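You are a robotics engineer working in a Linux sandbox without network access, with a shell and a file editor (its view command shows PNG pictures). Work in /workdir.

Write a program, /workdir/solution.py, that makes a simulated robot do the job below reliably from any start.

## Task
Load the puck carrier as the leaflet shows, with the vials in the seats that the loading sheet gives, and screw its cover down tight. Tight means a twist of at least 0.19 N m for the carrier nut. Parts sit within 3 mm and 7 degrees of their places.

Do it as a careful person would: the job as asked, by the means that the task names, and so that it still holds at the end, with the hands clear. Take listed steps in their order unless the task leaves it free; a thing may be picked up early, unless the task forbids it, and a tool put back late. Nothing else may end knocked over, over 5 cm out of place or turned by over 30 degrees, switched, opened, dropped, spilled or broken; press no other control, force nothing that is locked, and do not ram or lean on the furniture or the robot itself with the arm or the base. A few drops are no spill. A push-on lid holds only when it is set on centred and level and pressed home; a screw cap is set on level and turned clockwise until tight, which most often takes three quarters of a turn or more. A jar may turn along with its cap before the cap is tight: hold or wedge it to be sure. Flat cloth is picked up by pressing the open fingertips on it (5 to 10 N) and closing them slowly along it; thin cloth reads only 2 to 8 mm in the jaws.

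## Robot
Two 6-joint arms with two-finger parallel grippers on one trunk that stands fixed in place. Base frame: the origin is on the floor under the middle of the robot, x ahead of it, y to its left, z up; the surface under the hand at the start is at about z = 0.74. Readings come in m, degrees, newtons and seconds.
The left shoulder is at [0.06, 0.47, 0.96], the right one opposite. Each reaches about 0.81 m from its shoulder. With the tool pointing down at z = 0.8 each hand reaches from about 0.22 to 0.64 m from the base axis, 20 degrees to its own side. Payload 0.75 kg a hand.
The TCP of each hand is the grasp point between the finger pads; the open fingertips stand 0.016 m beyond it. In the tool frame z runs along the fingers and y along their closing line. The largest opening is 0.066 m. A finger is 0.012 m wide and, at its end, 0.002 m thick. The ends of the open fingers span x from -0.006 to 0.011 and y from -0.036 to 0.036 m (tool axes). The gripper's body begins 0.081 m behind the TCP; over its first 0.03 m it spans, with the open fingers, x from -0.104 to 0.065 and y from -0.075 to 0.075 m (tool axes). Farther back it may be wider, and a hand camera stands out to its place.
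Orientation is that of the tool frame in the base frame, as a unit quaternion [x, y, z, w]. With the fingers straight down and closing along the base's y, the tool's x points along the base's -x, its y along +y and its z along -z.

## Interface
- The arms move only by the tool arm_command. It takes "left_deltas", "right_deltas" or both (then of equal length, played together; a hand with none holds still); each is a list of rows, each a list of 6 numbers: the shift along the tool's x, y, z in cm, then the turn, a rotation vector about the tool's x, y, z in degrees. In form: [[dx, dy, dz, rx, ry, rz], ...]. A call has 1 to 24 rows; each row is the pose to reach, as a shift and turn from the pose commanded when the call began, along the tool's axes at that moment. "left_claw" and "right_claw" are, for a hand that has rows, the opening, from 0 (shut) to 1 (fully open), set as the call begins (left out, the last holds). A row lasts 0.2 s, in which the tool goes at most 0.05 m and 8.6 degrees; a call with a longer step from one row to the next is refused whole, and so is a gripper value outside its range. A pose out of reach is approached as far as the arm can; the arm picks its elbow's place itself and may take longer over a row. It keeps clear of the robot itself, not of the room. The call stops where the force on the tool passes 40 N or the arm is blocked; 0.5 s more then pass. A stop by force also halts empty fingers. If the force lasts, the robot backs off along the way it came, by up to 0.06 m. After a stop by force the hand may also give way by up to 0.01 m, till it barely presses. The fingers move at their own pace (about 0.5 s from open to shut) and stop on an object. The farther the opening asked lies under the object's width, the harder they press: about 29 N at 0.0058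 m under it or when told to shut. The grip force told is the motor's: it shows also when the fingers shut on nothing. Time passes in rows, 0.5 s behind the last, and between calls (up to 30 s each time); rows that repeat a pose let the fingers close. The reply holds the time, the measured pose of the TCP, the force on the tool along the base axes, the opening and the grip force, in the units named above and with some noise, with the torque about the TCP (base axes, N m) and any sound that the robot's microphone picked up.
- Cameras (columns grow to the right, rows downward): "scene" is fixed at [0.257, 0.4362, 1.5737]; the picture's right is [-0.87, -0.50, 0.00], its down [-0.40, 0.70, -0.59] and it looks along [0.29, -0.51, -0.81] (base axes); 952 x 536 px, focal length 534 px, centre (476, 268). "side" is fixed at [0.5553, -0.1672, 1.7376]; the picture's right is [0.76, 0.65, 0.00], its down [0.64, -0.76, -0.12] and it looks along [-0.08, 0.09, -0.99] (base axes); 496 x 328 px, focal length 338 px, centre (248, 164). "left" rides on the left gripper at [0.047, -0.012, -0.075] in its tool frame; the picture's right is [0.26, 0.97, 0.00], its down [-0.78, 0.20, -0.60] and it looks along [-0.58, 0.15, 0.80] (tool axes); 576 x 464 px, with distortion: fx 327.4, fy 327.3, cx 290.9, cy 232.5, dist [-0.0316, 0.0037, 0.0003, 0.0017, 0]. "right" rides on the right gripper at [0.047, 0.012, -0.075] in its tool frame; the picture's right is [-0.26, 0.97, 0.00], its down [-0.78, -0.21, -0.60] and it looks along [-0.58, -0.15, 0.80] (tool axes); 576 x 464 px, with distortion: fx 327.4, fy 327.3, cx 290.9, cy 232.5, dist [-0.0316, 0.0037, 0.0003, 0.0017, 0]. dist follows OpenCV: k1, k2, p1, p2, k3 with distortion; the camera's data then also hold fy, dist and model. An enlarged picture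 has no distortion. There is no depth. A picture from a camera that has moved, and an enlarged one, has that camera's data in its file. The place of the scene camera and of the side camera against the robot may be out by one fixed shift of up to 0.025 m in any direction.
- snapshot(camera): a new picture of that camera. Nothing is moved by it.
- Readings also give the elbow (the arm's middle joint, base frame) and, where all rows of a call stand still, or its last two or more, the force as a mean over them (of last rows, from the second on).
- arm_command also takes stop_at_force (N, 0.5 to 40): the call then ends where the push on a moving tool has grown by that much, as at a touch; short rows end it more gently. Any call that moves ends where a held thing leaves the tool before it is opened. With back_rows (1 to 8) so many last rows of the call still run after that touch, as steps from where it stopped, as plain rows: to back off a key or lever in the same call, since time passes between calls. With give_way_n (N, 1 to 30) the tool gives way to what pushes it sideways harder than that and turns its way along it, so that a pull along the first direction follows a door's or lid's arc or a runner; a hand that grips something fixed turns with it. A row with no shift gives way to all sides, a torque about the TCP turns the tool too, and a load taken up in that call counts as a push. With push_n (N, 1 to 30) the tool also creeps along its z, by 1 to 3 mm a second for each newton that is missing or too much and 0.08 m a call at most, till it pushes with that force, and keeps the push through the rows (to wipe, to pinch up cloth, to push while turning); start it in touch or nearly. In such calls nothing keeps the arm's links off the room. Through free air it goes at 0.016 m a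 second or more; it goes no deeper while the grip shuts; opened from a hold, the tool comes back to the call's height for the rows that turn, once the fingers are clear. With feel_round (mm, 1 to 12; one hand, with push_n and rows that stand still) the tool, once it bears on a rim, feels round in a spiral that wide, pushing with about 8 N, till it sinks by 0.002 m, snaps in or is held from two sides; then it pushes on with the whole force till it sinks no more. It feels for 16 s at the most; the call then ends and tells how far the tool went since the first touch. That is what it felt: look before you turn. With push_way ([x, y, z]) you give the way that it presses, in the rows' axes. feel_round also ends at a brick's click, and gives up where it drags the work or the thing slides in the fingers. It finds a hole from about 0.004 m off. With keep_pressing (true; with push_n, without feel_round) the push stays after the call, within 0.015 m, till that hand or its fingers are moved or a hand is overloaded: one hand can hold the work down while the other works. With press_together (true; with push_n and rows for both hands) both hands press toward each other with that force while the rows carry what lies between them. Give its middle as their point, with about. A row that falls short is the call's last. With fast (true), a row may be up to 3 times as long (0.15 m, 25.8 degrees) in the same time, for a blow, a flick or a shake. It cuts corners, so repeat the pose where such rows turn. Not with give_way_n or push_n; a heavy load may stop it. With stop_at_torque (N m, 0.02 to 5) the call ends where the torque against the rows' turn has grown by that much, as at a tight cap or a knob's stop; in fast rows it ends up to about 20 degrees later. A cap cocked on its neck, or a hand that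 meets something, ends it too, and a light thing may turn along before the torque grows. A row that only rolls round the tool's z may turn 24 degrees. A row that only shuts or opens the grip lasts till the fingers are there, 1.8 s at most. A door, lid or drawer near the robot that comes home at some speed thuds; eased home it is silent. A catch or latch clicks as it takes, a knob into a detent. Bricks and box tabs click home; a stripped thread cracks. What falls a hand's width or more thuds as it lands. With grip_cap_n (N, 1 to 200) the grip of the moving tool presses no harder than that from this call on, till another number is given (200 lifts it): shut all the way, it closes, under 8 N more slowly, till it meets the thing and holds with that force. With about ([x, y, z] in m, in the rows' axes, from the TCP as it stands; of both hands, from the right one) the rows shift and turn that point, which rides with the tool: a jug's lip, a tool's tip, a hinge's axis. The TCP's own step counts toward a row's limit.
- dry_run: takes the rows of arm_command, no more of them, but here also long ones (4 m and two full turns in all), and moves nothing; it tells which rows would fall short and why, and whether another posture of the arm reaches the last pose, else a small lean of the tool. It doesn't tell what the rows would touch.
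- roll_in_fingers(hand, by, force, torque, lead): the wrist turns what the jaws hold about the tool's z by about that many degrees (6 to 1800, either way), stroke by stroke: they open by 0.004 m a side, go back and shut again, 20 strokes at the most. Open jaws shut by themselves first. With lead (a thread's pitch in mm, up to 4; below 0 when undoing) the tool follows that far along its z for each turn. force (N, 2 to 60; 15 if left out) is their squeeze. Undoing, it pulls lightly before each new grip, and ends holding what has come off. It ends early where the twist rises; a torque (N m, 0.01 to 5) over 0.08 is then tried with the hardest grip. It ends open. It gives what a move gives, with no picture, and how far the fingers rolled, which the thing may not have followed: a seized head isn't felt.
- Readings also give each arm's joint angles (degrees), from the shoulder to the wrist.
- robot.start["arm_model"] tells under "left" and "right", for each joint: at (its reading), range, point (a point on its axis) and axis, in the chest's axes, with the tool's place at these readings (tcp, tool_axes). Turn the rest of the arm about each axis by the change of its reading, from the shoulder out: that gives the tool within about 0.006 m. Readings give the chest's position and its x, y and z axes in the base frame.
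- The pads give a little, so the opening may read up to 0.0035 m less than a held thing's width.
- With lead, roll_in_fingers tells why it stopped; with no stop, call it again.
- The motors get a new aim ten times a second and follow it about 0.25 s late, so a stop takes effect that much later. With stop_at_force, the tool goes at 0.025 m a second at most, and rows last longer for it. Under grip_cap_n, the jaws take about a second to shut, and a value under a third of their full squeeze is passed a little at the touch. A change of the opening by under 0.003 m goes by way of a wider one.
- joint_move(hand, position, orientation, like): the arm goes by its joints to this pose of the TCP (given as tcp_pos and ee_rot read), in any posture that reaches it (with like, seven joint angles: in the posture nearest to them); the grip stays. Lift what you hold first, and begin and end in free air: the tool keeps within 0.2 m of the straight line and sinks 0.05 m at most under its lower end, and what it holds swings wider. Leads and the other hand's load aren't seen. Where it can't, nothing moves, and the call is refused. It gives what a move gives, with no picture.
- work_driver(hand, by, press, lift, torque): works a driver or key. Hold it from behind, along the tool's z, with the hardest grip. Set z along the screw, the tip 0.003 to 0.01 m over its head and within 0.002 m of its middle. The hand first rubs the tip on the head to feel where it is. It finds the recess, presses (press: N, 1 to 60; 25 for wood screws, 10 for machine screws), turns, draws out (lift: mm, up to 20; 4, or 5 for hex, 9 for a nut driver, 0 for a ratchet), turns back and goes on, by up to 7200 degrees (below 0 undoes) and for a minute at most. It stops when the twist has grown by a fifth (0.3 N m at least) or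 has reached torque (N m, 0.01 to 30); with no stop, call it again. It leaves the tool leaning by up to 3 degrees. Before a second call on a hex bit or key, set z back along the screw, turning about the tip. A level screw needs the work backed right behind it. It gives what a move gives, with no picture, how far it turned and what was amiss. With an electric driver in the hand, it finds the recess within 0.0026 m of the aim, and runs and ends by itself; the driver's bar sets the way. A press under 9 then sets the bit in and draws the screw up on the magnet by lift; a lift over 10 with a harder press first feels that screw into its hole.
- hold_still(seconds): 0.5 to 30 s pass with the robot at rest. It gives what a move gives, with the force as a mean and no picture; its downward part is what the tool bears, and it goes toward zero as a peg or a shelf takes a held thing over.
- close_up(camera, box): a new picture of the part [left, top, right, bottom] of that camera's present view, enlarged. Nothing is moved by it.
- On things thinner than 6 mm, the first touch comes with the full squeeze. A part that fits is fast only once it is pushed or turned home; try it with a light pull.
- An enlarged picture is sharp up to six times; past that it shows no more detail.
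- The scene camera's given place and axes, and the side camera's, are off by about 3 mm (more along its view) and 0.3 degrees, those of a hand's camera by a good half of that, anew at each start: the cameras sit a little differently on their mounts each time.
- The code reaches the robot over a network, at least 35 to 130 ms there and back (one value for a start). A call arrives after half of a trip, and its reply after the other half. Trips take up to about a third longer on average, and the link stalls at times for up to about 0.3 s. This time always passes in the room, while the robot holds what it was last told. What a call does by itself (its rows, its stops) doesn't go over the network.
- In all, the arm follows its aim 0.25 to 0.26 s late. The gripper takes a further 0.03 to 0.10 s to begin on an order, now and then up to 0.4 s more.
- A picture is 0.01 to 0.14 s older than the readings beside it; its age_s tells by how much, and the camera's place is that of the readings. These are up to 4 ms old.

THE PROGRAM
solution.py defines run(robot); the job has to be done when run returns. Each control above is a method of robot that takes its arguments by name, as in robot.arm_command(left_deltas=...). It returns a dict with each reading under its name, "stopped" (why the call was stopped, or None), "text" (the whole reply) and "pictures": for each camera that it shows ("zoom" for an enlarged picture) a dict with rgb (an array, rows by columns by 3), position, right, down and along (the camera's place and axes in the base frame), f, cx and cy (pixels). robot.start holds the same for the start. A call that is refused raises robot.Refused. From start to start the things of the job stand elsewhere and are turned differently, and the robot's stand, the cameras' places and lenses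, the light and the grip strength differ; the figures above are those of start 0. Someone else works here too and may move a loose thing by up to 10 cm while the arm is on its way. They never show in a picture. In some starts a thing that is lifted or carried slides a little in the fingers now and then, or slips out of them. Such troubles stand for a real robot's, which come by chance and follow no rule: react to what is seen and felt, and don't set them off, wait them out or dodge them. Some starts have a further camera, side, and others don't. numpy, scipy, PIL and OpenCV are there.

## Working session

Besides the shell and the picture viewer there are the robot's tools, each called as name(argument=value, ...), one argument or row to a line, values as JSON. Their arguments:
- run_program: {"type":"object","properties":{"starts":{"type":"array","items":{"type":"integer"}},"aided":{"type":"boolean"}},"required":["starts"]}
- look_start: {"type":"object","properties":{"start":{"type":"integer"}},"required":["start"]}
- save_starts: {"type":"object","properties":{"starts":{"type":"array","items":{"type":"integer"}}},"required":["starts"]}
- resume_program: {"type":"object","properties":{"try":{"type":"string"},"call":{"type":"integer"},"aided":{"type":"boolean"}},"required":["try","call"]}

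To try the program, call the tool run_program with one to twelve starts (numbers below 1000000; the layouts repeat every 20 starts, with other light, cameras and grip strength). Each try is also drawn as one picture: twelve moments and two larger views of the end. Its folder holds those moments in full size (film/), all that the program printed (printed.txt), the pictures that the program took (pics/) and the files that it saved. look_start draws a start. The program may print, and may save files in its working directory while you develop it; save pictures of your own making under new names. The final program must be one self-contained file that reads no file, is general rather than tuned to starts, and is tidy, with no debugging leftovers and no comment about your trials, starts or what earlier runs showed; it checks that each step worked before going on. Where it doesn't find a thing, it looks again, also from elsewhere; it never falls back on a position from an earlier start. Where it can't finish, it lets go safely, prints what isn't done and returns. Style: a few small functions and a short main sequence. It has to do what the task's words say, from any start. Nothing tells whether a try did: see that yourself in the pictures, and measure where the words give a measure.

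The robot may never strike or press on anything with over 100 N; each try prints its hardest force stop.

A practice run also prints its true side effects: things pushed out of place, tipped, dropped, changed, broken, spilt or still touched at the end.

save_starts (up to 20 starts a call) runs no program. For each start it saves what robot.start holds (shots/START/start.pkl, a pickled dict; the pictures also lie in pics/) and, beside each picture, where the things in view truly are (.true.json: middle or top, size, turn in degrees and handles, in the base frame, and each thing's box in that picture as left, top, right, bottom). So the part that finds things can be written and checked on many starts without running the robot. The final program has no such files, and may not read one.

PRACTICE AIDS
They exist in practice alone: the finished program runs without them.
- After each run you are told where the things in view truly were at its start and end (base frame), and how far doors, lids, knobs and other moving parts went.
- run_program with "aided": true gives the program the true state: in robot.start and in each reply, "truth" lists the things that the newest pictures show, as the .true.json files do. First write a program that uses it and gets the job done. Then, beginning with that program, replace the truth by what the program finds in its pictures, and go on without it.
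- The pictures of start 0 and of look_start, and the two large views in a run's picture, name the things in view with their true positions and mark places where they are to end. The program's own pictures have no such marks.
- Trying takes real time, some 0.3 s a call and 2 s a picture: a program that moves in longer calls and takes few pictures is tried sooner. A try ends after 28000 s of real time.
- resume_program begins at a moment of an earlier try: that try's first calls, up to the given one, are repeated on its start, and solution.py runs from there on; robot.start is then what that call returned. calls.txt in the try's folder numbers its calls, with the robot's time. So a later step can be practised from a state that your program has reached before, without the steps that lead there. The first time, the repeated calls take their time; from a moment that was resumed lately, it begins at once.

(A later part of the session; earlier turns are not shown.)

run_program(
  starts=[97,98,99,100,101,102,103,104,105,106,107,108],
)

```text
start 97: the program ran to its end; ended at 1016 s after 789 calls; force stops 0; side effects: none; picture: runs/039_start97/film.png
truly, at the start (base frame, m): puck carrier middle [0.534, -0.039, 0.779], turned -92.0 degrees; orange vial puck middle [0.466, 0.148, 0.763], turned 77.0 degrees; teal vial puck middle [0.481, 0.267, 0.763], turned -91.0 degrees; red sample vial middle [0.613, -0.287, 0.763], turned 97.0 degrees; yellow sample vial middle [0.555, -0.217, 0.763], turned 97.0 degrees; blue sample vial middle [0.573, -0.368, 0.763], turned 97.0 degrees; green sample vial middle [0.604, -0.211, 0.763], turned 97.0 degrees; black sample vial middle [0.564, -0.293, 0.763], turned 97.0 degrees; green sample vial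 middle [0.568, -0.331, 0.763], turned 97.0 degrees; blue sample vial middle [0.622, -0.362, 0.763], turned 97.0 degrees; red sample vial middle [0.559, -0.255, 0.763], turned 97.0 degrees; yellow sample vial middle [0.618, -0.325, 0.763], turned 97.0 degrees; carrier cover middle [0.6, 0.191, 0.763], turned -97.0 degrees; carrier nut middle [0.528, 0.2, 0.76], turned 83.0 degrees; vial board middle [0.529, -0.297, 0.746], turned -83.0 degrees; purple sample vial middle [0.609, -0.249, 0.763], turned 97.0 degrees
truly, at the end (base frame, m): puck carrier middle [0.315, 0.007, 0.779], turned -144.0 degrees; orange vial puck middle [0.351, 0.034, 0.763], turned 36.0 degrees; teal vial puck middle [0.278, -0.019, 0.763], turned -144.0 degrees; red sample vial middle [0.334, 0.022, 0.778], turned 118.0 degrees; yellow sample vial middle [0.271, 0.001, 0.778], turned 96.0 degrees; blue sample vial middle [0.295, -0.031, 0.778], turned 149.0 degrees; green sample vial middle [0.373, 0.034, 0.778], turned 131.0 degrees; black sample vial middle [0.358, 0.014, 0.778], turned -165.0 degrees; green sample vial middle [0.295, -0.006, 0.778], turned 174.0 degrees; blue sample vial middle [0.358, 0.054, 0.778], turned 124.0 degrees; red sample vial middle [0.257, -0.019, 0.778], turned 159.0 degrees; yellow sample vial middle [0.335, 0.046, 0.778], turned 143.0 degrees; carrier cover middle [0.315, 0.007, 0.803], turned -144.0 degrees; carrier nut middle [0.315, 0.007, 0.815], turned -17.0 degrees; vial board middle [0.529, -0.297, 0.746], turned -83.0 degrees; puck board middle [0.533, 0.2, 0.75], turned -97.0 degrees
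The carrier is loaded and its nut is tight.

start 98: the program ran to its end; ended at 1061 s after 826 calls; force stops 0; side effects: none; picture: runs/039_start98/film.png
truly, at the start (base frame, m): puck carrier middle [0.528, -0.015, 0.779], turned -89.0 degrees; orange vial puck middle [0.486, 0.164, 0.763], turned 90.0 degrees; teal vial puck middle [0.472, 0.284, 0.763], turned -78.0 degrees; red sample vial middle [0.609, -0.279, 0.763], turned 81.0 degrees; yellow sample vial middle [0.572, -0.196, 0.763], turned 81.0 degrees; blue sample vial middle [0.548, -0.346, 0.763], turned 81.0 degrees; green sample vial middle [0.622, -0.204, 0.763], turned 81.0 degrees; black sample vial middle [0.56, -0.271, 0.763], turned 81.0 degrees; green sample vial middle [0.554, -0.308, 0.763], turned 81.0 degrees; blue sample vial middle [0.597, -0.354, 0.763], turned 81.0 degrees; red sample vial middle [0.566, -0.233, 0.763], turned 81.0 degrees; yellow sample vial middle [0.603, -0.316, 0.763], turned 81.0 degrees; carrier cover middle [0.606, 0.238, 0.763], turned -84.0 degrees; carrier nut middle [0.534, 0.23, 0.76], turned 96.0 degrees; vial board middle [0.525, -0.265, 0.746], turned -99.0 degrees; purple sample vial middle [0.616, -0.241, 0.763], turned 81.0 degrees
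truly, at the end (base frame, m): puck carrier middle [0.312, 0.023, 0.779], turned -74.0 degrees; orange vial puck middle [0.299, 0.066, 0.763], turned 106.0 degrees; teal vial puck middle [0.324, -0.019, 0.763], turned -72.0 degrees; red sample vial middle [0.305, 0.047, 0.778], turned 166.0 degrees; yellow sample vial middle [0.303, -0.019, 0.778], turned 113.0 degrees; blue sample vial middle [0.341, -0.007, 0.778], turned 120.0 degrees; green sample vial middle [0.306, 0.087, 0.778], turned 171.0 degrees; black sample vial middle [0.32, 0.066, 0.778], turned 112.0 degrees; green sample vial middle [0.318, 0.001, 0.778], turned 123.0 degrees; blue sample vial middle [0.283, 0.08, 0.778], turned 134.0 degrees; red sample vial middle [0.317, -0.039, 0.778], turned 75.0 degrees; yellow sample vial middle [0.281, 0.055, 0.778], turned 132.0 degrees; carrier cover middle [0.312, 0.022, 0.803], turned -74.0 degrees; carrier nut middle [0.312, 0.023, 0.815], turned -9.0 degrees; vial board middle [0.525, -0.265, 0.746], turned -100.0 degrees; puck board middle [0.539, 0.231, 0.75], turned -84.0 degrees
Trouble: the colours on the vial board cannot be made out.
The carrier is loaded and its nut is tight.

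start 99: the program ran to its end; ended at 1326 s after 935 calls; force stops 0; side effects: none; picture: runs/039_start99/film.png
truly, at the start (base frame, m): puck carrier middle [0.528, -0.015, 0.779], turned -88.0 degrees; orange vial puck middle [0.486, 0.158, 0.763], turned 93.0 degrees; teal vial puck middle [0.468, 0.277, 0.763], turned -75.0 degrees; red sample vial middle [0.595, -0.281, 0.763], turned 79.0 degrees; yellow sample vial middle [0.56, -0.197, 0.763], turned 79.0 degrees; blue sample vial middle [0.532, -0.346, 0.763], turned 79.0 degrees; green sample vial middle [0.609, -0.206, 0.763], turned 79.0 degrees; black sample vial middle [0.546, -0.272, 0.763], turned 79.0 degrees; green sample vial middle [0.539, -0.309, 0.763], turned 79.0 degrees; blue sample vial middle [0.581, -0.356, 0.763], turned 79.0 degrees; red sample vial middle [0.553, -0.234, 0.763], turned 79.0 degrees; yellow sample vial middle [0.588, -0.318, 0.763], turned 79.0 degrees; carrier cover middle [0.603, 0.237, 0.763], turned -81.0 degrees; carrier nut middle [0.531, 0.226, 0.76], turned 99.0 degrees; vial board middle [0.512, -0.265, 0.746], turned -101.0 degrees; purple sample vial middle [0.602, -0.244, 0.763], turned 79.0 degrees
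truly, at the end (base frame, m): puck carrier middle [0.314, -0.003, 0.779], turned -88.0 degrees; orange vial puck middle [0.313, 0.043, 0.763], turned 91.0 degrees; teal vial puck middle [0.315, -0.048, 0.763], turned -86.0 degrees; red sample vial middle [0.313, 0.022, 0.778], turned 140.0 degrees; yellow sample vial middle [0.295, -0.042, 0.778], turned 113.0 degrees; blue sample vial middle [0.334, -0.04, 0.778], turned 126.0 degrees; green sample vial middle [0.325, 0.061, 0.778], turned -179.0 degrees; black sample vial middle [0.333, 0.036, 0.778], turned 54.0 degrees; green sample vial middle [0.314, -0.027, 0.778], turned 111.0 degrees; blue sample vial middle [0.3, 0.059, 0.778], turned 123.0 degrees; red sample vial middle [0.304, -0.065, 0.778], turned 174.0 degrees; yellow sample vial middle [0.293, 0.036, 0.778], turned 115.0 degrees; carrier cover middle [0.313, -0.003, 0.803], turned -89.0 degrees; carrier nut middle [0.314, -0.003, 0.815], turned -4.0 degrees; vial board middle [0.51, -0.266, 0.746], turned -101.0 degrees; puck board middle [0.536, 0.227, 0.75], turned -81.0 degrees
Trouble: a move broke off: stopped in row 19 (right hand): the held thing left the tool; the commanded pose is now the measured one.
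Trouble: a move broke off: stopped in row 10 (right hand): the held thing left the tool; the commanded pose is now the measured one.
Trouble: a move broke off: stopped in row 9 (right hand): the held thing left the tool; the commanded pose is now the measured one.
The carrier is loaded and its nut is tight.

start 100: the program ran to its end; ended at 1144 s after 852 calls; force stops 0; side effects: none; picture: runs/039_start100/film.png
truly, at the start (base frame, m): puck carrier middle [0.541, -0.036, 0.779], turned -94.0 degrees; orange vial puck middle [0.48, 0.158, 0.763], turned 89.0 degrees; teal vial puck middle [0.468, 0.278, 0.763], turned -79.0 degrees; red sample vial middle [0.627, -0.267, 0.763], turned 91.0 degrees; yellow sample vial middle [0.575, -0.192, 0.763], turned 91.0 degrees; blue sample vial middle [0.579, -0.344, 0.763], turned 91.0 degrees; green sample vial middle [0.625, -0.191, 0.763], turned 91.0 degrees; black sample vial middle [0.577, -0.268, 0.763], turned 91.0 degrees; green sample vial middle [0.578, -0.306, 0.763], turned 91.0 degrees; blue sample vial middle [0.629, -0.343, 0.763], turned 91.0 degrees; red sample vial middle [0.576, -0.23, 0.763], turned 91.0 degrees; yellow sample vial middle [0.628, -0.305, 0.763], turned 91.0 degrees; carrier cover middle [0.601, 0.23, 0.763], turned -85.0 degrees; carrier nut middle [0.529, 0.223, 0.76], turned 95.0 degrees; vial board middle [0.542, -0.269, 0.746], turned -89.0 degrees; purple sample vial middle [0.626, -0.229, 0.763], turned 91.0 degrees
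truly, at the end (base frame, m): puck carrier middle [0.314, -0.003, 0.779], turned -92.0 degrees; orange vial puck middle [0.316, 0.042, 0.763], turned 87.0 degrees; teal vial puck middle [0.312, -0.048, 0.763], turned -91.0 degrees; red sample vial middle [0.314, 0.021, 0.778], turned 156.0 degrees; yellow sample vial middle [0.292, -0.041, 0.778], turned 124.0 degrees; blue sample vial middle [0.332, -0.042, 0.778], turned 137.0 degrees; green sample vial middle [0.329, 0.058, 0.778], turned 158.0 degrees; black sample vial middle [0.335, 0.034, 0.778], turned 113.0 degrees; green sample vial middle [0.313, -0.027, 0.778], turned 125.0 degrees; blue sample vial middle [0.305, 0.059, 0.778], turned 143.0 degrees; red sample vial middle [0.299, -0.065, 0.778], turned -174.0 degrees; yellow sample vial middle [0.295, 0.037, 0.778], turned 132.0 degrees; carrier cover middle [0.314, -0.003, 0.803], turned -93.0 degrees; carrier nut middle [0.314, -0.003, 0.815], turned -8.0 degrees; puck board middle [0.533, 0.224, 0.75], turned -85.0 degrees; vial board middle [0.541, -0.269, 0.746], turned -89.0 degrees
The carrier is loaded and its nut is tight.

start 101: the program ran to its end; ended at 1231 s after 879 calls; force stops 0; side effects: none; picture: runs/039_start101/film.png
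truly, at the start (base frame, m): puck carrier middle [0.538, -0.049, 0.779], turned -92.0 degrees; orange vial puck middle [0.475, 0.179, 0.763], turned 92.0 degrees; teal vial puck middle [0.459, 0.298, 0.763], turned -76.0 degrees; red sample vial middle [0.596, -0.269, 0.763], turned 91.0 degrees; yellow sample vial middle [0.545, -0.194, 0.763], turned 91.0 degrees; blue sample vial middle [0.548, -0.346, 0.763], turned 91.0 degrees; green sample vial middle [0.595, -0.193, 0.763], turned 91.0 degrees; black sample vial middle [0.546, -0.27, 0.763], turned 91.0 degrees; green sample vial middle [0.547, -0.308, 0.763], turned 91.0 degrees; blue sample vial middle [0.598, -0.345, 0.763], turned 91.0 degrees; red sample vial middle [0.545, -0.232, 0.763], turned 91.0 degrees; yellow sample vial middle [0.597, -0.307, 0.763], turned 91.0 degrees; carrier cover middle [0.594, 0.255, 0.763], turned -82.0 degrees; carrier nut middle [0.521, 0.245, 0.76], turned 98.0 degrees; vial board middle [0.511, -0.271, 0.746], turned -89.0 degrees; purple sample vial middle [0.595, -0.231, 0.763], turned 91.0 degrees
truly, at the end (base frame, m): puck carrier middle [0.318, 0.027, 0.779], turned -128.0 degrees; orange vial puck middle [0.345, 0.062, 0.763], turned 50.0 degrees; teal vial puck middle [0.291, -0.008, 0.763], turned -128.0 degrees; red sample vial middle [0.332, 0.046, 0.778], turned 136.0 degrees; yellow sample vial middle [0.279, 0.01, 0.778], turned 117.0 degrees; blue sample vial middle [0.31, -0.015, 0.778], turned 143.0 degrees; green sample vial middle [0.366, 0.067, 0.778], turned 136.0 degrees; black sample vial middle [0.357, 0.045, 0.778], turned 77.0 degrees; green sample vial middle [0.304, 0.009, 0.778], turned 176.0 degrees; blue sample vial middle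 [0.347, 0.083, 0.778], turned 141.0 degrees; red sample vial middle [0.271, -0.014, 0.778], turned 170.0 degrees; yellow sample vial middle [0.326, 0.07, 0.778], turned 138.0 degrees; carrier cover middle [0.318, 0.026, 0.803], turned -128.0 degrees; carrier nut middle [0.318, 0.027, 0.815], turned -6.0 degrees; vial board middle [0.511, -0.271, 0.746], turned -89.0 degrees; puck board middle [0.526, 0.246, 0.75], turned -82.0 degrees
Trouble: a move broke off: stopped in row 10 (right hand): the held thing left the tool; the commanded pose is now the measured one.
The carrier is loaded and its nut is tight.

start 102: the program ran to its end; ended at 1140 s after 859 calls; force stops 0; side effects: none; picture: runs/039_start102/film.png
truly, at the start (base frame, m): puck carrier middle [0.534, -0.035, 0.779], turned -110.0 degrees; orange vial puck middle [0.486, 0.158, 0.763], turned 99.0 degrees; teal vial puck middle [0.455, 0.274, 0.763], turned -69.0 degrees; red sample vial middle [0.635, -0.286, 0.763], turned 87.0 degrees; yellow sample vial middle [0.589, -0.208, 0.763], turned 87.0 degrees; blue sample vial middle [0.581, -0.36, 0.763], turned 87.0 degrees; green sample vial middle [0.639, -0.211, 0.763], turned 87.0 degrees; black sample vial middle [0.585, -0.284, 0.763], turned 87.0 degrees; green sample vial middle [0.583, -0.322, 0.763], turned 87.0 degrees; blue sample vial middle [0.631, -0.362, 0.763], turned 87.0 degrees; red sample vial middle [0.587, -0.246, 0.763], turned 87.0 degrees; yellow sample vial middle [0.633, -0.324, 0.763], turned 87.0 degrees; carrier cover middle [0.595, 0.249, 0.763], turned -75.0 degrees; carrier nut middle [0.524, 0.23, 0.76], turned 105.0 degrees; vial board middle [0.55, -0.282, 0.746], turned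 -93.0 degrees; puck board middle [0.529, 0.231, 0.75], turned -75.0 degrees
truly, at the end (base frame, m): puck carrier middle [0.313, 0.022, 0.779], turned -77.0 degrees; orange vial puck middle [0.303, 0.067, 0.763], turned 104.0 degrees; teal vial puck middle [0.323, -0.021, 0.763], turned -77.0 degrees; red sample vial middle [0.308, 0.047, 0.778], turned 138.0 degrees; yellow sample vial middle [0.302, -0.019, 0.778], turned 122.0 degrees; blue sample vial middle [0.34, -0.01, 0.778], turned 134.0 degrees; green sample vial middle [0.311, 0.086, 0.778], turned 169.0 degrees; black sample vial middle [0.324, 0.065, 0.778], turned 121.0 degrees; green sample vial middle [0.318, -0.001, 0.778], turned 132.0 degrees; blue sample vial middle [0.287, 0.08, 0.778], turned 142.0 degrees; red sample vial middle [0.314, -0.041, 0.778], turned -177.0 degrees; yellow sample vial middle [0.285, 0.056, 0.778], turned 141.0 degrees; carrier cover middle [0.313, 0.023, 0.803], turned -77.0 degrees; carrier nut middle [0.313, 0.022, 0.815], turned 7.0 degrees; puck board middle [0.529, 0.231, 0.75], turned -75.0 degrees; vial board middle [0.549, -0.282, 0.746], turned -93.0 degrees
The carrier is loaded and its nut is tight.

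start 103: the program ran to its end; ended at 1094 s after 794 calls; force stops 0; side effects: none; picture: runs/039_start103/film.png
truly, at the start (base frame, m): puck carrier middle [0.528, -0.046, 0.779], turned -99.0 degrees; orange vial puck middle [0.483, 0.165, 0.763], turned 81.0 degrees; teal vial puck middle [0.489, 0.285, 0.763], turned -87.0 degrees; red sample vial middle [0.625, -0.276, 0.763], turned 93.0 degrees; yellow sample vial middle [0.57, -0.203, 0.763], turned 93.0 degrees; blue sample vial middle [0.579, -0.355, 0.763], turned 93.0 degrees; green sample vial middle [0.62, -0.2, 0.763], turned 93.0 degrees; black sample vial middle [0.575, -0.279, 0.763], turned 93.0 degrees; green sample vial middle [0.577, -0.317, 0.763], turned 93.0 degrees; blue sample vial middle [0.629, -0.352, 0.763], turned 93.0 degrees; red sample vial middle [0.572, -0.241, 0.763], turned 93.0 degrees; yellow sample vial middle [0.627, -0.314, 0.763], turned 93.0 degrees; carrier cover middle [0.614, 0.219, 0.763], turned -93.0 degrees; carrier nut middle [0.541, 0.223, 0.76], turned 87.0 degrees; vial board middle [0.54, -0.281, 0.746], turned -87.0 degrees; puck board middle [0.546, 0.222, 0.75], turned -93.0 degrees
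truly, at the end (base frame, m): puck carrier middle [0.319, 0.02, 0.779], turned -83.0 degrees; orange vial puck middle [0.313, 0.065, 0.763], turned 99.0 degrees; teal vial puck middle [0.325, -0.024, 0.763], turned -82.0 degrees; red sample vial middle [0.317, 0.045, 0.778], turned 168.0 degrees; yellow sample vial middle [0.304, -0.021, 0.778], turned 128.0 degrees; blue sample vial middle [0.344, -0.015, 0.778], turned 144.0 degrees; green sample vial middle [0.323, 0.084, 0.778], turned -177.0 degrees; black sample vial middle [0.334, 0.062, 0.778], turned 127.0 degrees; green sample vial middle [0.322, -0.003, 0.778], turned 137.0 degrees; blue sample vial middle [0.299, 0.08, 0.778], turned 143.0 degrees; red sample vial middle [0.315, -0.042, 0.778], turned 89.0 degrees; yellow sample vial middle [0.295, 0.056, 0.778], turned 143.0 degrees; carrier cover middle [0.319, 0.021, 0.803], turned -83.0 degrees; carrier nut middle [0.319, 0.02, 0.815], turned -14.0 degrees; vial board middle [0.54, -0.281, 0.746], turned -86.0 degrees; puck board middle [0.546, 0.222, 0.75], turned -93.0 degrees
The carrier is loaded and its nut is tight.

start 104: the program ran to its end; ended at 1083 s after 798 calls; force stops 0; side effects: none; picture: runs/039_start104/film.png
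truly, at the start (base frame, m): puck carrier middle [0.524, -0.047, 0.779], turned -95.0 degrees; orange vial puck middle [0.473, 0.163, 0.763], turned 80.0 degrees; teal vial puck middle [0.483, 0.283, 0.763], turned -88.0 degrees; red sample vial middle [0.607, -0.27, 0.763], turned 89.0 degrees; yellow sample vial middle [0.558, -0.194, 0.763], turned 89.0 degrees; blue sample vial middle [0.557, -0.346, 0.763], turned 89.0 degrees; green sample vial middle [0.608, -0.194, 0.763], turned 89.0 degrees; black sample vial middle [0.557, -0.27, 0.763], turned 89.0 degrees; green sample vial middle [0.557, -0.308, 0.763], turned 89.0 degrees; blue sample vial middle [0.607, -0.346, 0.763], turned 89.0 degrees; red sample vial middle [0.558, -0.232, 0.763], turned 89.0 degrees; yellow sample vial middle [0.607, -0.308, 0.763], turned 89.0 degrees; carrier cover middle [0.605, 0.213, 0.763], turned -94.0 degrees; carrier nut middle [0.533, 0.219, 0.76], turned 86.0 degrees; vial board middle [0.522, -0.269, 0.746], turned -91.0 degrees; purple sample vial middle [0.608, -0.232, 0.763], turned 89.0 degrees
truly, at the end (base frame, m): puck carrier middle [0.307, 0.024, 0.779], turned -108.0 degrees; orange vial puck middle [0.32, 0.067, 0.763], turned 72.0 degrees; teal vial puck middle [0.293, -0.018, 0.763], turned -106.0 degrees; red sample vial middle [0.314, 0.048, 0.778], turned 142.0 degrees; yellow sample vial middle [0.276, -0.006, 0.778], turned 134.0 degrees; blue sample vial middle [0.314, -0.018, 0.778], turned 137.0 degrees; green sample vial middle [0.338, 0.08, 0.778], turned 176.0 degrees; black sample vial middle [0.337, 0.055, 0.778], turned 91.0 degrees; green sample vial middle [0.3, 0.002, 0.778], turned 114.0 degrees; blue sample vial middle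 [0.314, 0.088, 0.778], turned 143.0 degrees; red sample vial middle [0.277, -0.031, 0.778], turned 178.0 degrees; yellow sample vial middle [0.3, 0.068, 0.778], turned 149.0 degrees; carrier cover middle [0.306, 0.024, 0.803], turned -108.0 degrees; carrier nut middle [0.307, 0.024, 0.815], turned -14.0 degrees; vial board middle [0.522, -0.269, 0.746], turned -91.0 degrees; puck board middle [0.538, 0.218, 0.75], turned -94.0 degrees
The carrier is loaded and its nut is tight.

start 105: the program ran to its end; ended at 1067 s after 769 calls; force stops 0; side effects: none; picture: runs/039_start105/film.png
truly, at the start (base frame, m): puck carrier middle [0.528, -0.019, 0.779], turned -88.0 degrees; orange vial puck middle [0.478, 0.156, 0.763], turned 79.0 degrees; teal vial puck middle [0.488, 0.276, 0.763], turned -89.0 degrees; red sample vial middle [0.588, -0.274, 0.763], turned 81.0 degrees; yellow sample vial middle [0.55, -0.191, 0.763], turned 81.0 degrees; blue sample vial middle [0.527, -0.341, 0.763], turned 81.0 degrees; green sample vial middle [0.6, -0.199, 0.763], turned 81.0 degrees; black sample vial middle [0.539, -0.266, 0.763], turned 81.0 degrees; green sample vial middle [0.533, -0.304, 0.763], turned 81.0 degrees; blue sample vial middle [0.576, -0.349, 0.763], turned 81.0 degrees; red sample vial middle [0.544, -0.229, 0.763], turned 81.0 degrees; yellow sample vial middle [0.582, -0.311, 0.763], turned 81.0 degrees; carrier cover middle [0.611, 0.205, 0.763], turned -95.0 degrees; carrier nut middle [0.538, 0.211, 0.76], turned 85.0 degrees; vial board middle [0.504, -0.261, 0.746], turned -99.0 degrees; purple sample vial middle [0.594, -0.236, 0.763], turned 81.0 degrees
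truly, at the end (base frame, m): puck carrier middle [0.312, 0.001, 0.779], turned -86.0 degrees; orange vial puck middle [0.309, 0.047, 0.763], turned 96.0 degrees; teal vial puck middle [0.315, -0.043, 0.763], turned -87.0 degrees; red sample vial middle [0.31, 0.026, 0.778], turned 145.0 degrees; yellow sample vial middle [0.294, -0.037, 0.778], turned 115.0 degrees; blue sample vial middle [0.334, -0.035, 0.778], turned 117.0 degrees; green sample vial middle [0.319, 0.066, 0.778], turned 160.0 degrees; black sample vial middle [0.329, 0.043, 0.778], turned 100.0 degrees; green sample vial middle [0.314, -0.022, 0.778], turned 111.0 degrees; blue sample vial middle [0.295, 0.063, 0.778], turned 129.0 degrees; red sample vial middle [0.303, -0.06, 0.778], turned 176.0 degrees; yellow sample vial middle [0.289, 0.039, 0.778], turned 120.0 degrees; carrier cover middle [0.312, 0.001, 0.803], turned -86.0 degrees; carrier nut middle [0.312, 0.001, 0.815], turned -15.0 degrees; vial board middle [0.504, -0.26, 0.746], turned -99.0 degrees; puck board middle [0.543, 0.211, 0.75], turned -95.0 degrees
The carrier is loaded and its nut is tight.

start 106: the program ran to its end; ended at 986 s after 783 calls; force stops 0; side effects: none; picture: runs/039_start106/film.png
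truly, at the start (base frame, m): puck carrier middle [0.543, -0.048, 0.779], turned -90.0 degrees; orange vial puck middle [0.481, 0.162, 0.763], turned 91.0 degrees; teal vial puck middle [0.466, 0.281, 0.763], turned -77.0 degrees; red sample vial middle [0.592, -0.284, 0.763], turned 87.0 degrees; yellow sample vial middle [0.546, -0.206, 0.763], turned 87.0 degrees; blue sample vial middle [0.539, -0.358, 0.763], turned 87.0 degrees; green sample vial middle [0.596, -0.208, 0.763], turned 87.0 degrees; black sample vial middle [0.542, -0.282, 0.763], turned 87.0 degrees; green sample vial middle [0.541, -0.32, 0.763], turned 87.0 degrees; blue sample vial middle [0.589, -0.36, 0.763], turned 87.0 degrees; red sample vial middle [0.544, -0.244, 0.763], turned 87.0 degrees; yellow sample vial middle [0.591, -0.322, 0.763], turned 87.0 degrees; carrier cover middle [0.601, 0.237, 0.763], turned -83.0 degrees; carrier nut middle [0.528, 0.228, 0.76], turned 97.0 degrees; vial board middle [0.507, -0.28, 0.746], turned -93.0 degrees; purple sample vial middle [0.594, -0.246, 0.763], turned 87.0 degrees
truly, at the end (base frame, m): puck carrier middle [0.315, 0.026, 0.779], turned -49.0 degrees; orange vial puck middle [0.285, 0.06, 0.763], turned 130.0 degrees; teal vial puck middle [0.344, -0.008, 0.763], turned -48.0 degrees; red sample vial middle [0.299, 0.044, 0.778], turned 72.0 degrees; yellow sample vial middle [0.325, -0.016, 0.778], turned 118.0 degrees; blue sample vial middle [0.354, 0.011, 0.778], turned 144.0 degrees; green sample vial middle [0.283, 0.081, 0.778], turned -171.0 degrees; black sample vial middle [0.304, 0.068, 0.778], turned 141.0 degrees; green sample vial middle [0.33, 0.008, 0.778], turned 151.0 degrees; blue sample vial middle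 [0.265, 0.065, 0.778], turned 143.0 degrees; red sample vial middle [0.346, -0.028, 0.778], turned 38.0 degrees; yellow sample vial middle [0.274, 0.043, 0.778], turned 141.0 degrees; carrier cover middle [0.315, 0.025, 0.803], turned -49.0 degrees; carrier nut middle [0.315, 0.026, 0.815], turned -5.0 degrees; vial board middle [0.507, -0.28, 0.746], turned -93.0 degrees; puck board middle [0.533, 0.228, 0.75], turned -83.0 degrees
The carrier is loaded and its nut is tight.

start 107: the program ran to its end; ended at 1047 s after 791 calls; force stops 0; side effects: none; picture: runs/039_start107/film.png
truly, at the start (base frame, m): puck carrier middle [0.54, -0.052, 0.779], turned -81.0 degrees; orange vial puck middle [0.467, 0.149, 0.763], turned 85.0 degrees; teal vial puck middle [0.464, 0.27, 0.763], turned -83.0 degrees; red sample vial middle [0.592, -0.294, 0.763], turned 88.0 degrees; yellow sample vial middle [0.545, -0.217, 0.763], turned 88.0 degrees; blue sample vial middle [0.54, -0.368, 0.763], turned 88.0 degrees; green sample vial middle [0.595, -0.218, 0.763], turned 88.0 degrees; black sample vial middle [0.542, -0.292, 0.763], turned 88.0 degrees; green sample vial middle [0.541, -0.33, 0.763], turned 88.0 degrees; blue sample vial middle [0.59, -0.37, 0.763], turned 88.0 degrees; red sample vial middle [0.544, -0.255, 0.763], turned 88.0 degrees; yellow sample vial middle [0.591, -0.332, 0.763], turned 88.0 degrees; carrier cover middle [0.594, 0.212, 0.763], turned -89.0 degrees; carrier nut middle [0.521, 0.211, 0.76], turned 91.0 degrees; vial board middle [0.507, -0.291, 0.746], turned -92.0 degrees; purple sample vial middle [0.594, -0.256, 0.763], turned 88.0 degrees
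truly, at the end (base frame, m): puck carrier middle [0.313, -0.01, 0.779], turned -143.0 degrees; orange vial puck middle [0.349, 0.018, 0.763], turned 38.0 degrees; teal vial puck middle [0.276, -0.036, 0.763], turned -143.0 degrees; red sample vial middle [0.333, 0.005, 0.778], turned 112.0 degrees; yellow sample vial middle [0.269, -0.016, 0.778], turned 67.0 degrees; blue sample vial middle [0.293, -0.048, 0.778], turned 147.0 degrees; green sample vial middle [0.37, 0.019, 0.778], turned 109.0 degrees; black sample vial middle [0.356, -0.002, 0.778], turned -174.0 degrees; green sample vial middle [0.293, -0.023, 0.778], turned 166.0 degrees; blue sample vial middle [0.355, 0.038, 0.778], turned 117.0 degrees; red sample vial middle [0.255, -0.036, 0.778], turned 138.0 degrees; yellow sample vial middle [0.332, 0.03, 0.778], turned 136.0 degrees; carrier cover middle [0.312, -0.009, 0.803], turned -143.0 degrees; carrier nut middle [0.313, -0.01, 0.815], turned -13.0 degrees; vial board middle [0.507, -0.292, 0.746], turned -92.0 degrees; puck board middle [0.526, 0.211, 0.75], turned -89.0 degrees
The carrier is loaded and its nut is tight.

start 108: the program ran to its end; ended at 929 s after 733 calls; force stops 0; side effects: none; picture: runs/039_start108/film.png
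truly, at the start (base frame, m): puck carrier middle [0.527, -0.047, 0.779], turned -97.0 degrees; orange vial puck middle [0.461, 0.172, 0.763], turned 75.0 degrees; teal vial puck middle [0.479, 0.291, 0.763], turned -93.0 degrees; red sample vial middle [0.628, -0.272, 0.763], turned 88.0 degrees; yellow sample vial middle [0.58, -0.195, 0.763], turned 88.0 degrees; blue sample vial middle [0.576, -0.347, 0.763], turned 88.0 degrees; green sample vial middle [0.63, -0.196, 0.763], turned 88.0 degrees; black sample vial middle [0.578, -0.271, 0.763], turned 88.0 degrees; green sample vial middle [0.577, -0.309, 0.763], turned 88.0 degrees; blue sample vial middle [0.626, -0.348, 0.763], turned 88.0 degrees; red sample vial middle [0.579, -0.233, 0.763], turned 88.0 degrees; yellow sample vial middle [0.627, -0.31, 0.763], turned 88.0 degrees; carrier cover middle [0.596, 0.212, 0.763], turned -99.0 degrees; carrier nut middle [0.524, 0.223, 0.76], turned 81.0 degrees; vial board middle [0.543, -0.27, 0.746], turned -92.0 degrees; purple sample vial middle [0.629, -0.234, 0.763], turned 88.0 degrees
truly, at the end (base frame, m): puck carrier middle [0.318, -0.01, 0.779], turned -138.0 degrees; orange vial puck middle [0.351, 0.021, 0.763], turned 43.0 degrees; teal vial puck middle [0.284, -0.039, 0.763], turned -138.0 degrees; red sample vial middle [0.336, 0.007, 0.778], turned 108.0 degrees; yellow sample vial middle [0.276, -0.02, 0.778], turned 92.0 degrees; blue sample vial middle [0.302, -0.049, 0.778], turned 144.0 degrees; green sample vial middle [0.372, 0.024, 0.778], turned 117.0 degrees; black sample vial middle [0.361, 0.002, 0.778], turned -177.0 degrees; green sample vial middle [0.3, -0.025, 0.778], turned 162.0 degrees; blue sample vial middle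 [0.356, 0.042, 0.778], turned 118.0 degrees; red sample vial middle [0.263, -0.041, 0.778], turned 147.0 degrees; yellow sample vial middle [0.333, 0.031, 0.778], turned 134.0 degrees; carrier cover middle [0.318, -0.01, 0.803], turned -138.0 degrees; carrier nut middle [0.318, -0.01, 0.815], turned -23.0 degrees; puck board middle [0.529, 0.222, 0.75], turned -99.0 degrees; vial board middle [0.543, -0.27, 0.746], turned -92.0 degrees
The carrier is loaded and its nut is tight.
```

View /workdir/runs/039_start99/film.png

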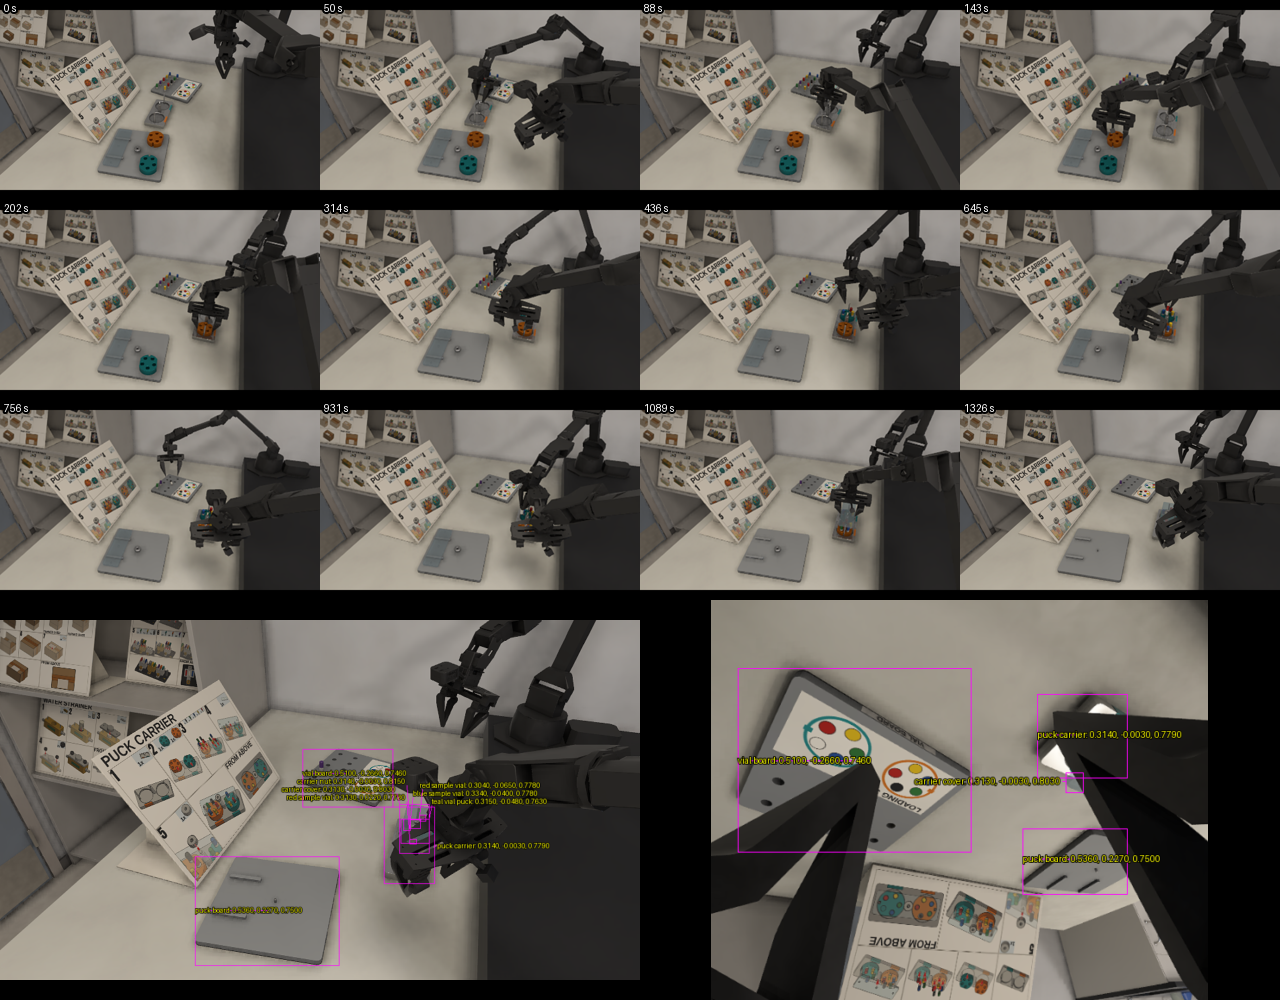

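```bash
cd /workdir && ls runs/039_start99 && ls runs/039_start99/film && cat runs/039_start99/printed.txt && tail -40 runs/039_start99/calls.txt | cut -c1-260; cmp solution.py w/final_039.py && echo same
```

```text
calls.txt
film
film.png
pics
printed.txt
solution.py
00_0s.png
01_50s.png
02_88s.png
03_143s.png
04_202s.png
05_314s.png
06_436s.png
07_645s.png
08_756s.png
09_931s.png
10_1089s.png
11_1326s.png
Trouble: a move broke off: stopped in row 19 (right hand): the held thing left the tool; the commanded pose is now the measured one.
Trouble: a move broke off: stopped in row 10 (right hand): the held thing left the tool; the commanded pose is now the measured one.
Trouble: a move broke off: stopped in row 9 (right hand): the held thing left the tool; the commanded pose is now the measured one.
The carrier is loaded and its nut is tight.
896 1269.3 s arm_command
897 1270.1 s arm_command
898 1271.6 s arm_command
899 1279.8 s arm_command
900 1280.9 s arm_command
901 1284.1 s arm_command
902 1284.2 s snapshot
903 1285.8 s close_up
904 1287.6 s arm_command
905 1288.3 s arm_command
906 1289.8 s arm_command
907 1295.4 s arm_command
908 1296.1 s arm_command
909 1296.9 s arm_command
910 1297.7 s arm_command
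911 1298.6 s arm_command
912 1300.6 s arm_command
913 1300.7 s snapshot
914 1302.0 s close_up
915 1303.5 s arm_command
916 1304.3 s arm_command
917 1305.0 s arm_command
918 1306.5 s arm_command
919 1307.4 s arm_command
920 1308.2 s arm_command
921 1309.0 s arm_command
922 1309.7 s arm_command
923 1310.7 s arm_command
924 1312.9 s arm_command
925 1313.8 s arm_command
926 1313.9 s snapshot
927 1314.4 s close_up
928 1315.9 s arm_command
929 1317.3 s arm_command
930 1318.0 s arm_command
931 1322.2 s arm_command
932 1323.0 s arm_command
933 1323.7 s arm_command
934 1324.5 s arm_command
935 1326.5 s arm_command
same
```

```bash
cd /workdir && cat > w/check039.py <<'E'
import numpy as np, glob, os
from PIL import Image, ImageDraw
# carrier x y yaw | orange | teal | red yellow blue green black green blue red yellow | cover | nut   (mm, deg)
D={97:"315 7 -144 351 34 36 278 -19 -144 334 22 271 1 295 -31 373 34 358 14 295 -6 358 54 257 -19 335 46 315 7 -144 315 7",
98:"312 23 -74 299 66 106 324 -19 -72 305 47 303 -19 341 -7 306 87 320 66 318 1 283 80 317 -39 281 55 312 22 -74 312 23",
99:"314 -3 -88 313 43 91 315 -48 -86 313 22 295 -42 334 -40 325 61 333 36 314 -27 300 59 304 -65 293 36 313 -3 -89 314 -3",
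100:"314 -3 -92 316 42 87 312 -48 -91 314 21 292 -41 332 -42 329 58 335 34 313 -27 305 59 299 -65 295 37 314 -3 -93 314 -3",
101:"318 27 -128 345 62 50 291 -8 -128 332 46 279 10 310 -15 366 67 357 45 304 9 347 83 271 -14 326 70 318 26 -128 318 27",
102:"313 22 -77 303 67 104 323 -21 -77 308 47 302 -19 340 -10 311 86 324 65 318 -1 287 80 314 -41 285 56 313 23 -77 313 22",
103:"319 20 -83 313 65 99 325 -24 -82 317 45 304 -21 344 -15 323 84 334 62 322 -3 299 80 315 -42 295 56 319 21 -83 319 20",
104:"307 24 -108 320 67 72 293 -18 -106 314 48 276 -6 314 -18 338 80 337 55 300 2 314 88 277 -31 300 68 306 24 -108 307 24",
105:"312 1 -86 309 47 96 315 -43 -87 310 26 294 -37 334 -35 319 66 329 43 314 -22 295 63 303 -60 289 39 312 1 -86 312 1",
106:"315 26 -49 285 60 130 344 -8 -48 299 44 325 -16 354 11 283 81 304 68 330 8 265 65 346 -28 274 43 315 25 -49 315 26",
107:"313 -10 -143 349 18 38 276 -36 -143 333 5 269 -16 293 -48 370 19 356 -2 293 -23 355 38 255 -36 332 30 312 -9 -143 313 -10",
108:"318 -10 -138 351 21 43 284 -39 -138 336 7 276 -20 302 -49 372 24 361 2 300 -25 356 42 263 -41 333 31 318 -10 -138 318 -10"}
cols="red yellow blue green black green blue red yellow".split()
wrap=lambda a:(a+180)%360-180
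for s,t in D.items():
    v=list(map(float,t.split())); c=complex(*v[:2]); r=np.exp(-1j*np.radians(v[2]))
    L=lambda x,y:(complex(x,y)-c)*r
    errs=[abs(L(*v[3:5])+45),abs(L(*v[6:8])-45),abs(L(*v[27:29])),abs(L(*v[30:32]))]
    ang=[wrap(v[5]-v[2]-180),wrap(v[8]-v[2]),wrap(v[29]-v[2])]
    seats={(p,k):sg*(45+21*np.exp(1j*np.radians(36+72*k))) for p,sg in(("O",-1),("T",1)) for k in range(5)}
    got={}
    for i,col in enumerate(cols):
        q=L(*v[9+2*i:11+2*i]); key=min(seats,key=lambda k:abs(seats[k]-q)); got[key]=col; errs.append(abs(seats[key]-q))
    print(s,"max off %.1f mm %.0f deg"%(max(errs),max(map(abs,ang))),{p:[got.get((p,k),"-") for k in range(5)] for p in "OT"})
W=400
sheet=Image.new("RGB",(4*W,3*330))
for i,s in enumerate(D):
    f=sorted(glob.glob(f"runs/039_start{s}/pics/*.png"))
    z=[x for x in f if "zoom" in x]
    print(s,len(f),z[-1] if z else None)
    im=Image.open((z or f)[-1]).convert("RGB"); im.thumbnail((W,330)); ImageDraw.Draw(im).text((4,4),str(s),fill="yellow")
    sheet.paste(im,(i%4*W,i//4*330))
sheet.save("w/end039.png")
E
python3 w/check039.py; ls runs/039_start98/pics | head -30
```

```text
97 max off 1.3 mm 0 deg {'O': ['blue', 'yellow', 'red', 'black', 'green'], 'T': ['-', 'blue', 'green', 'yellow', 'red']}
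98 max off 1.7 mm 2 deg {'O': ['blue', 'yellow', 'red', 'black', 'green'], 'T': ['-', 'blue', 'green', 'yellow', 'red']}
99 max off 1.8 mm 2 deg {'O': ['blue', 'yellow', 'red', 'black', 'green'], 'T': ['-', 'blue', 'green', 'yellow', 'red']}
100 max off 1.2 mm 1 deg {'O': ['blue', 'yellow', 'red', 'black', 'green'], 'T': ['-', 'blue', 'green', 'yellow', 'red']}
101 max off 1.3 mm 2 deg {'O': ['blue', 'yellow', 'red', 'black', 'green'], 'T': ['-', 'blue', 'green', 'yellow', 'red']}
102 max off 1.7 mm 1 deg {'O': ['blue', 'yellow', 'red', 'black', 'green'], 'T': ['-', 'blue', 'green', 'yellow', 'red']}
103 max off 1.5 mm 2 deg {'O': ['blue', 'yellow', 'red', 'black', 'green'], 'T': ['-', 'blue', 'green', 'yellow', 'red']}
104 max off 1.3 mm 2 deg {'O': ['blue', 'yellow', 'red', 'black', 'green'], 'T': ['-', 'blue', 'green', 'yellow', 'red']}
105 max off 2.5 mm 2 deg {'O': ['blue', 'yellow', 'red', 'black', 'green'], 'T': ['-', 'blue', 'green', 'yellow', 'red']}
106 max off 1.6 mm 1 deg {'O': ['blue', 'yellow', 'red', 'black', 'green'], 'T': ['-', 'blue', 'green', 'yellow', 'red']}
107 max off 1.8 mm 1 deg {'O': ['blue', 'yellow', 'red', 'black', 'green'], 'T': ['-', 'blue', 'green', 'yellow', 'red']}
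108 max off 1.8 mm 1 deg {'O': ['blue', 'yellow', 'red', 'black', 'green'], 'T': ['-', 'blue', 'green', 'yellow', 'red']}
97 216 runs/039_start97/pics/836_zoom.png
98 234 runs/039_start98/pics/876_zoom.png
99 252 runs/039_start99/pics/989_zoom.png
100 229 runs/039_start100/pics/902_zoom.png
101 239 runs/039_start101/pics/930_zoom.png
102 223 runs/039_start102/pics/910_zoom.png
103 214 runs/039_start103/pics/843_zoom.png
104 226 runs/039_start104/pics/848_zoom.png
105 227 runs/039_start105/pics/818_zoom.png
106 219 runs/039_start106/pics/831_zoom.png
107 216 runs/039_start107/pics/839_zoom.png
108 204 runs/039_start108/pics/780_zoom.png
000_left.json
000_left.png
000_right.json
000_right.png
000_scene.json
000_scene.png
000_side.json
000_side.png
003_left.json
003_left.png
007_right.json
007_right.png
008_zoom.json
008_zoom.png
009_zoom.json
009_zoom.png
011_zoom.json
011_zoom.png
013_zoom.json
013_zoom.png
014_zoom.json
014_zoom.png
016_zoom.json
016_zoom.png
019_right.json
019_right.png
021_right.json
021_right.png
024_right.json
024_right.png
```

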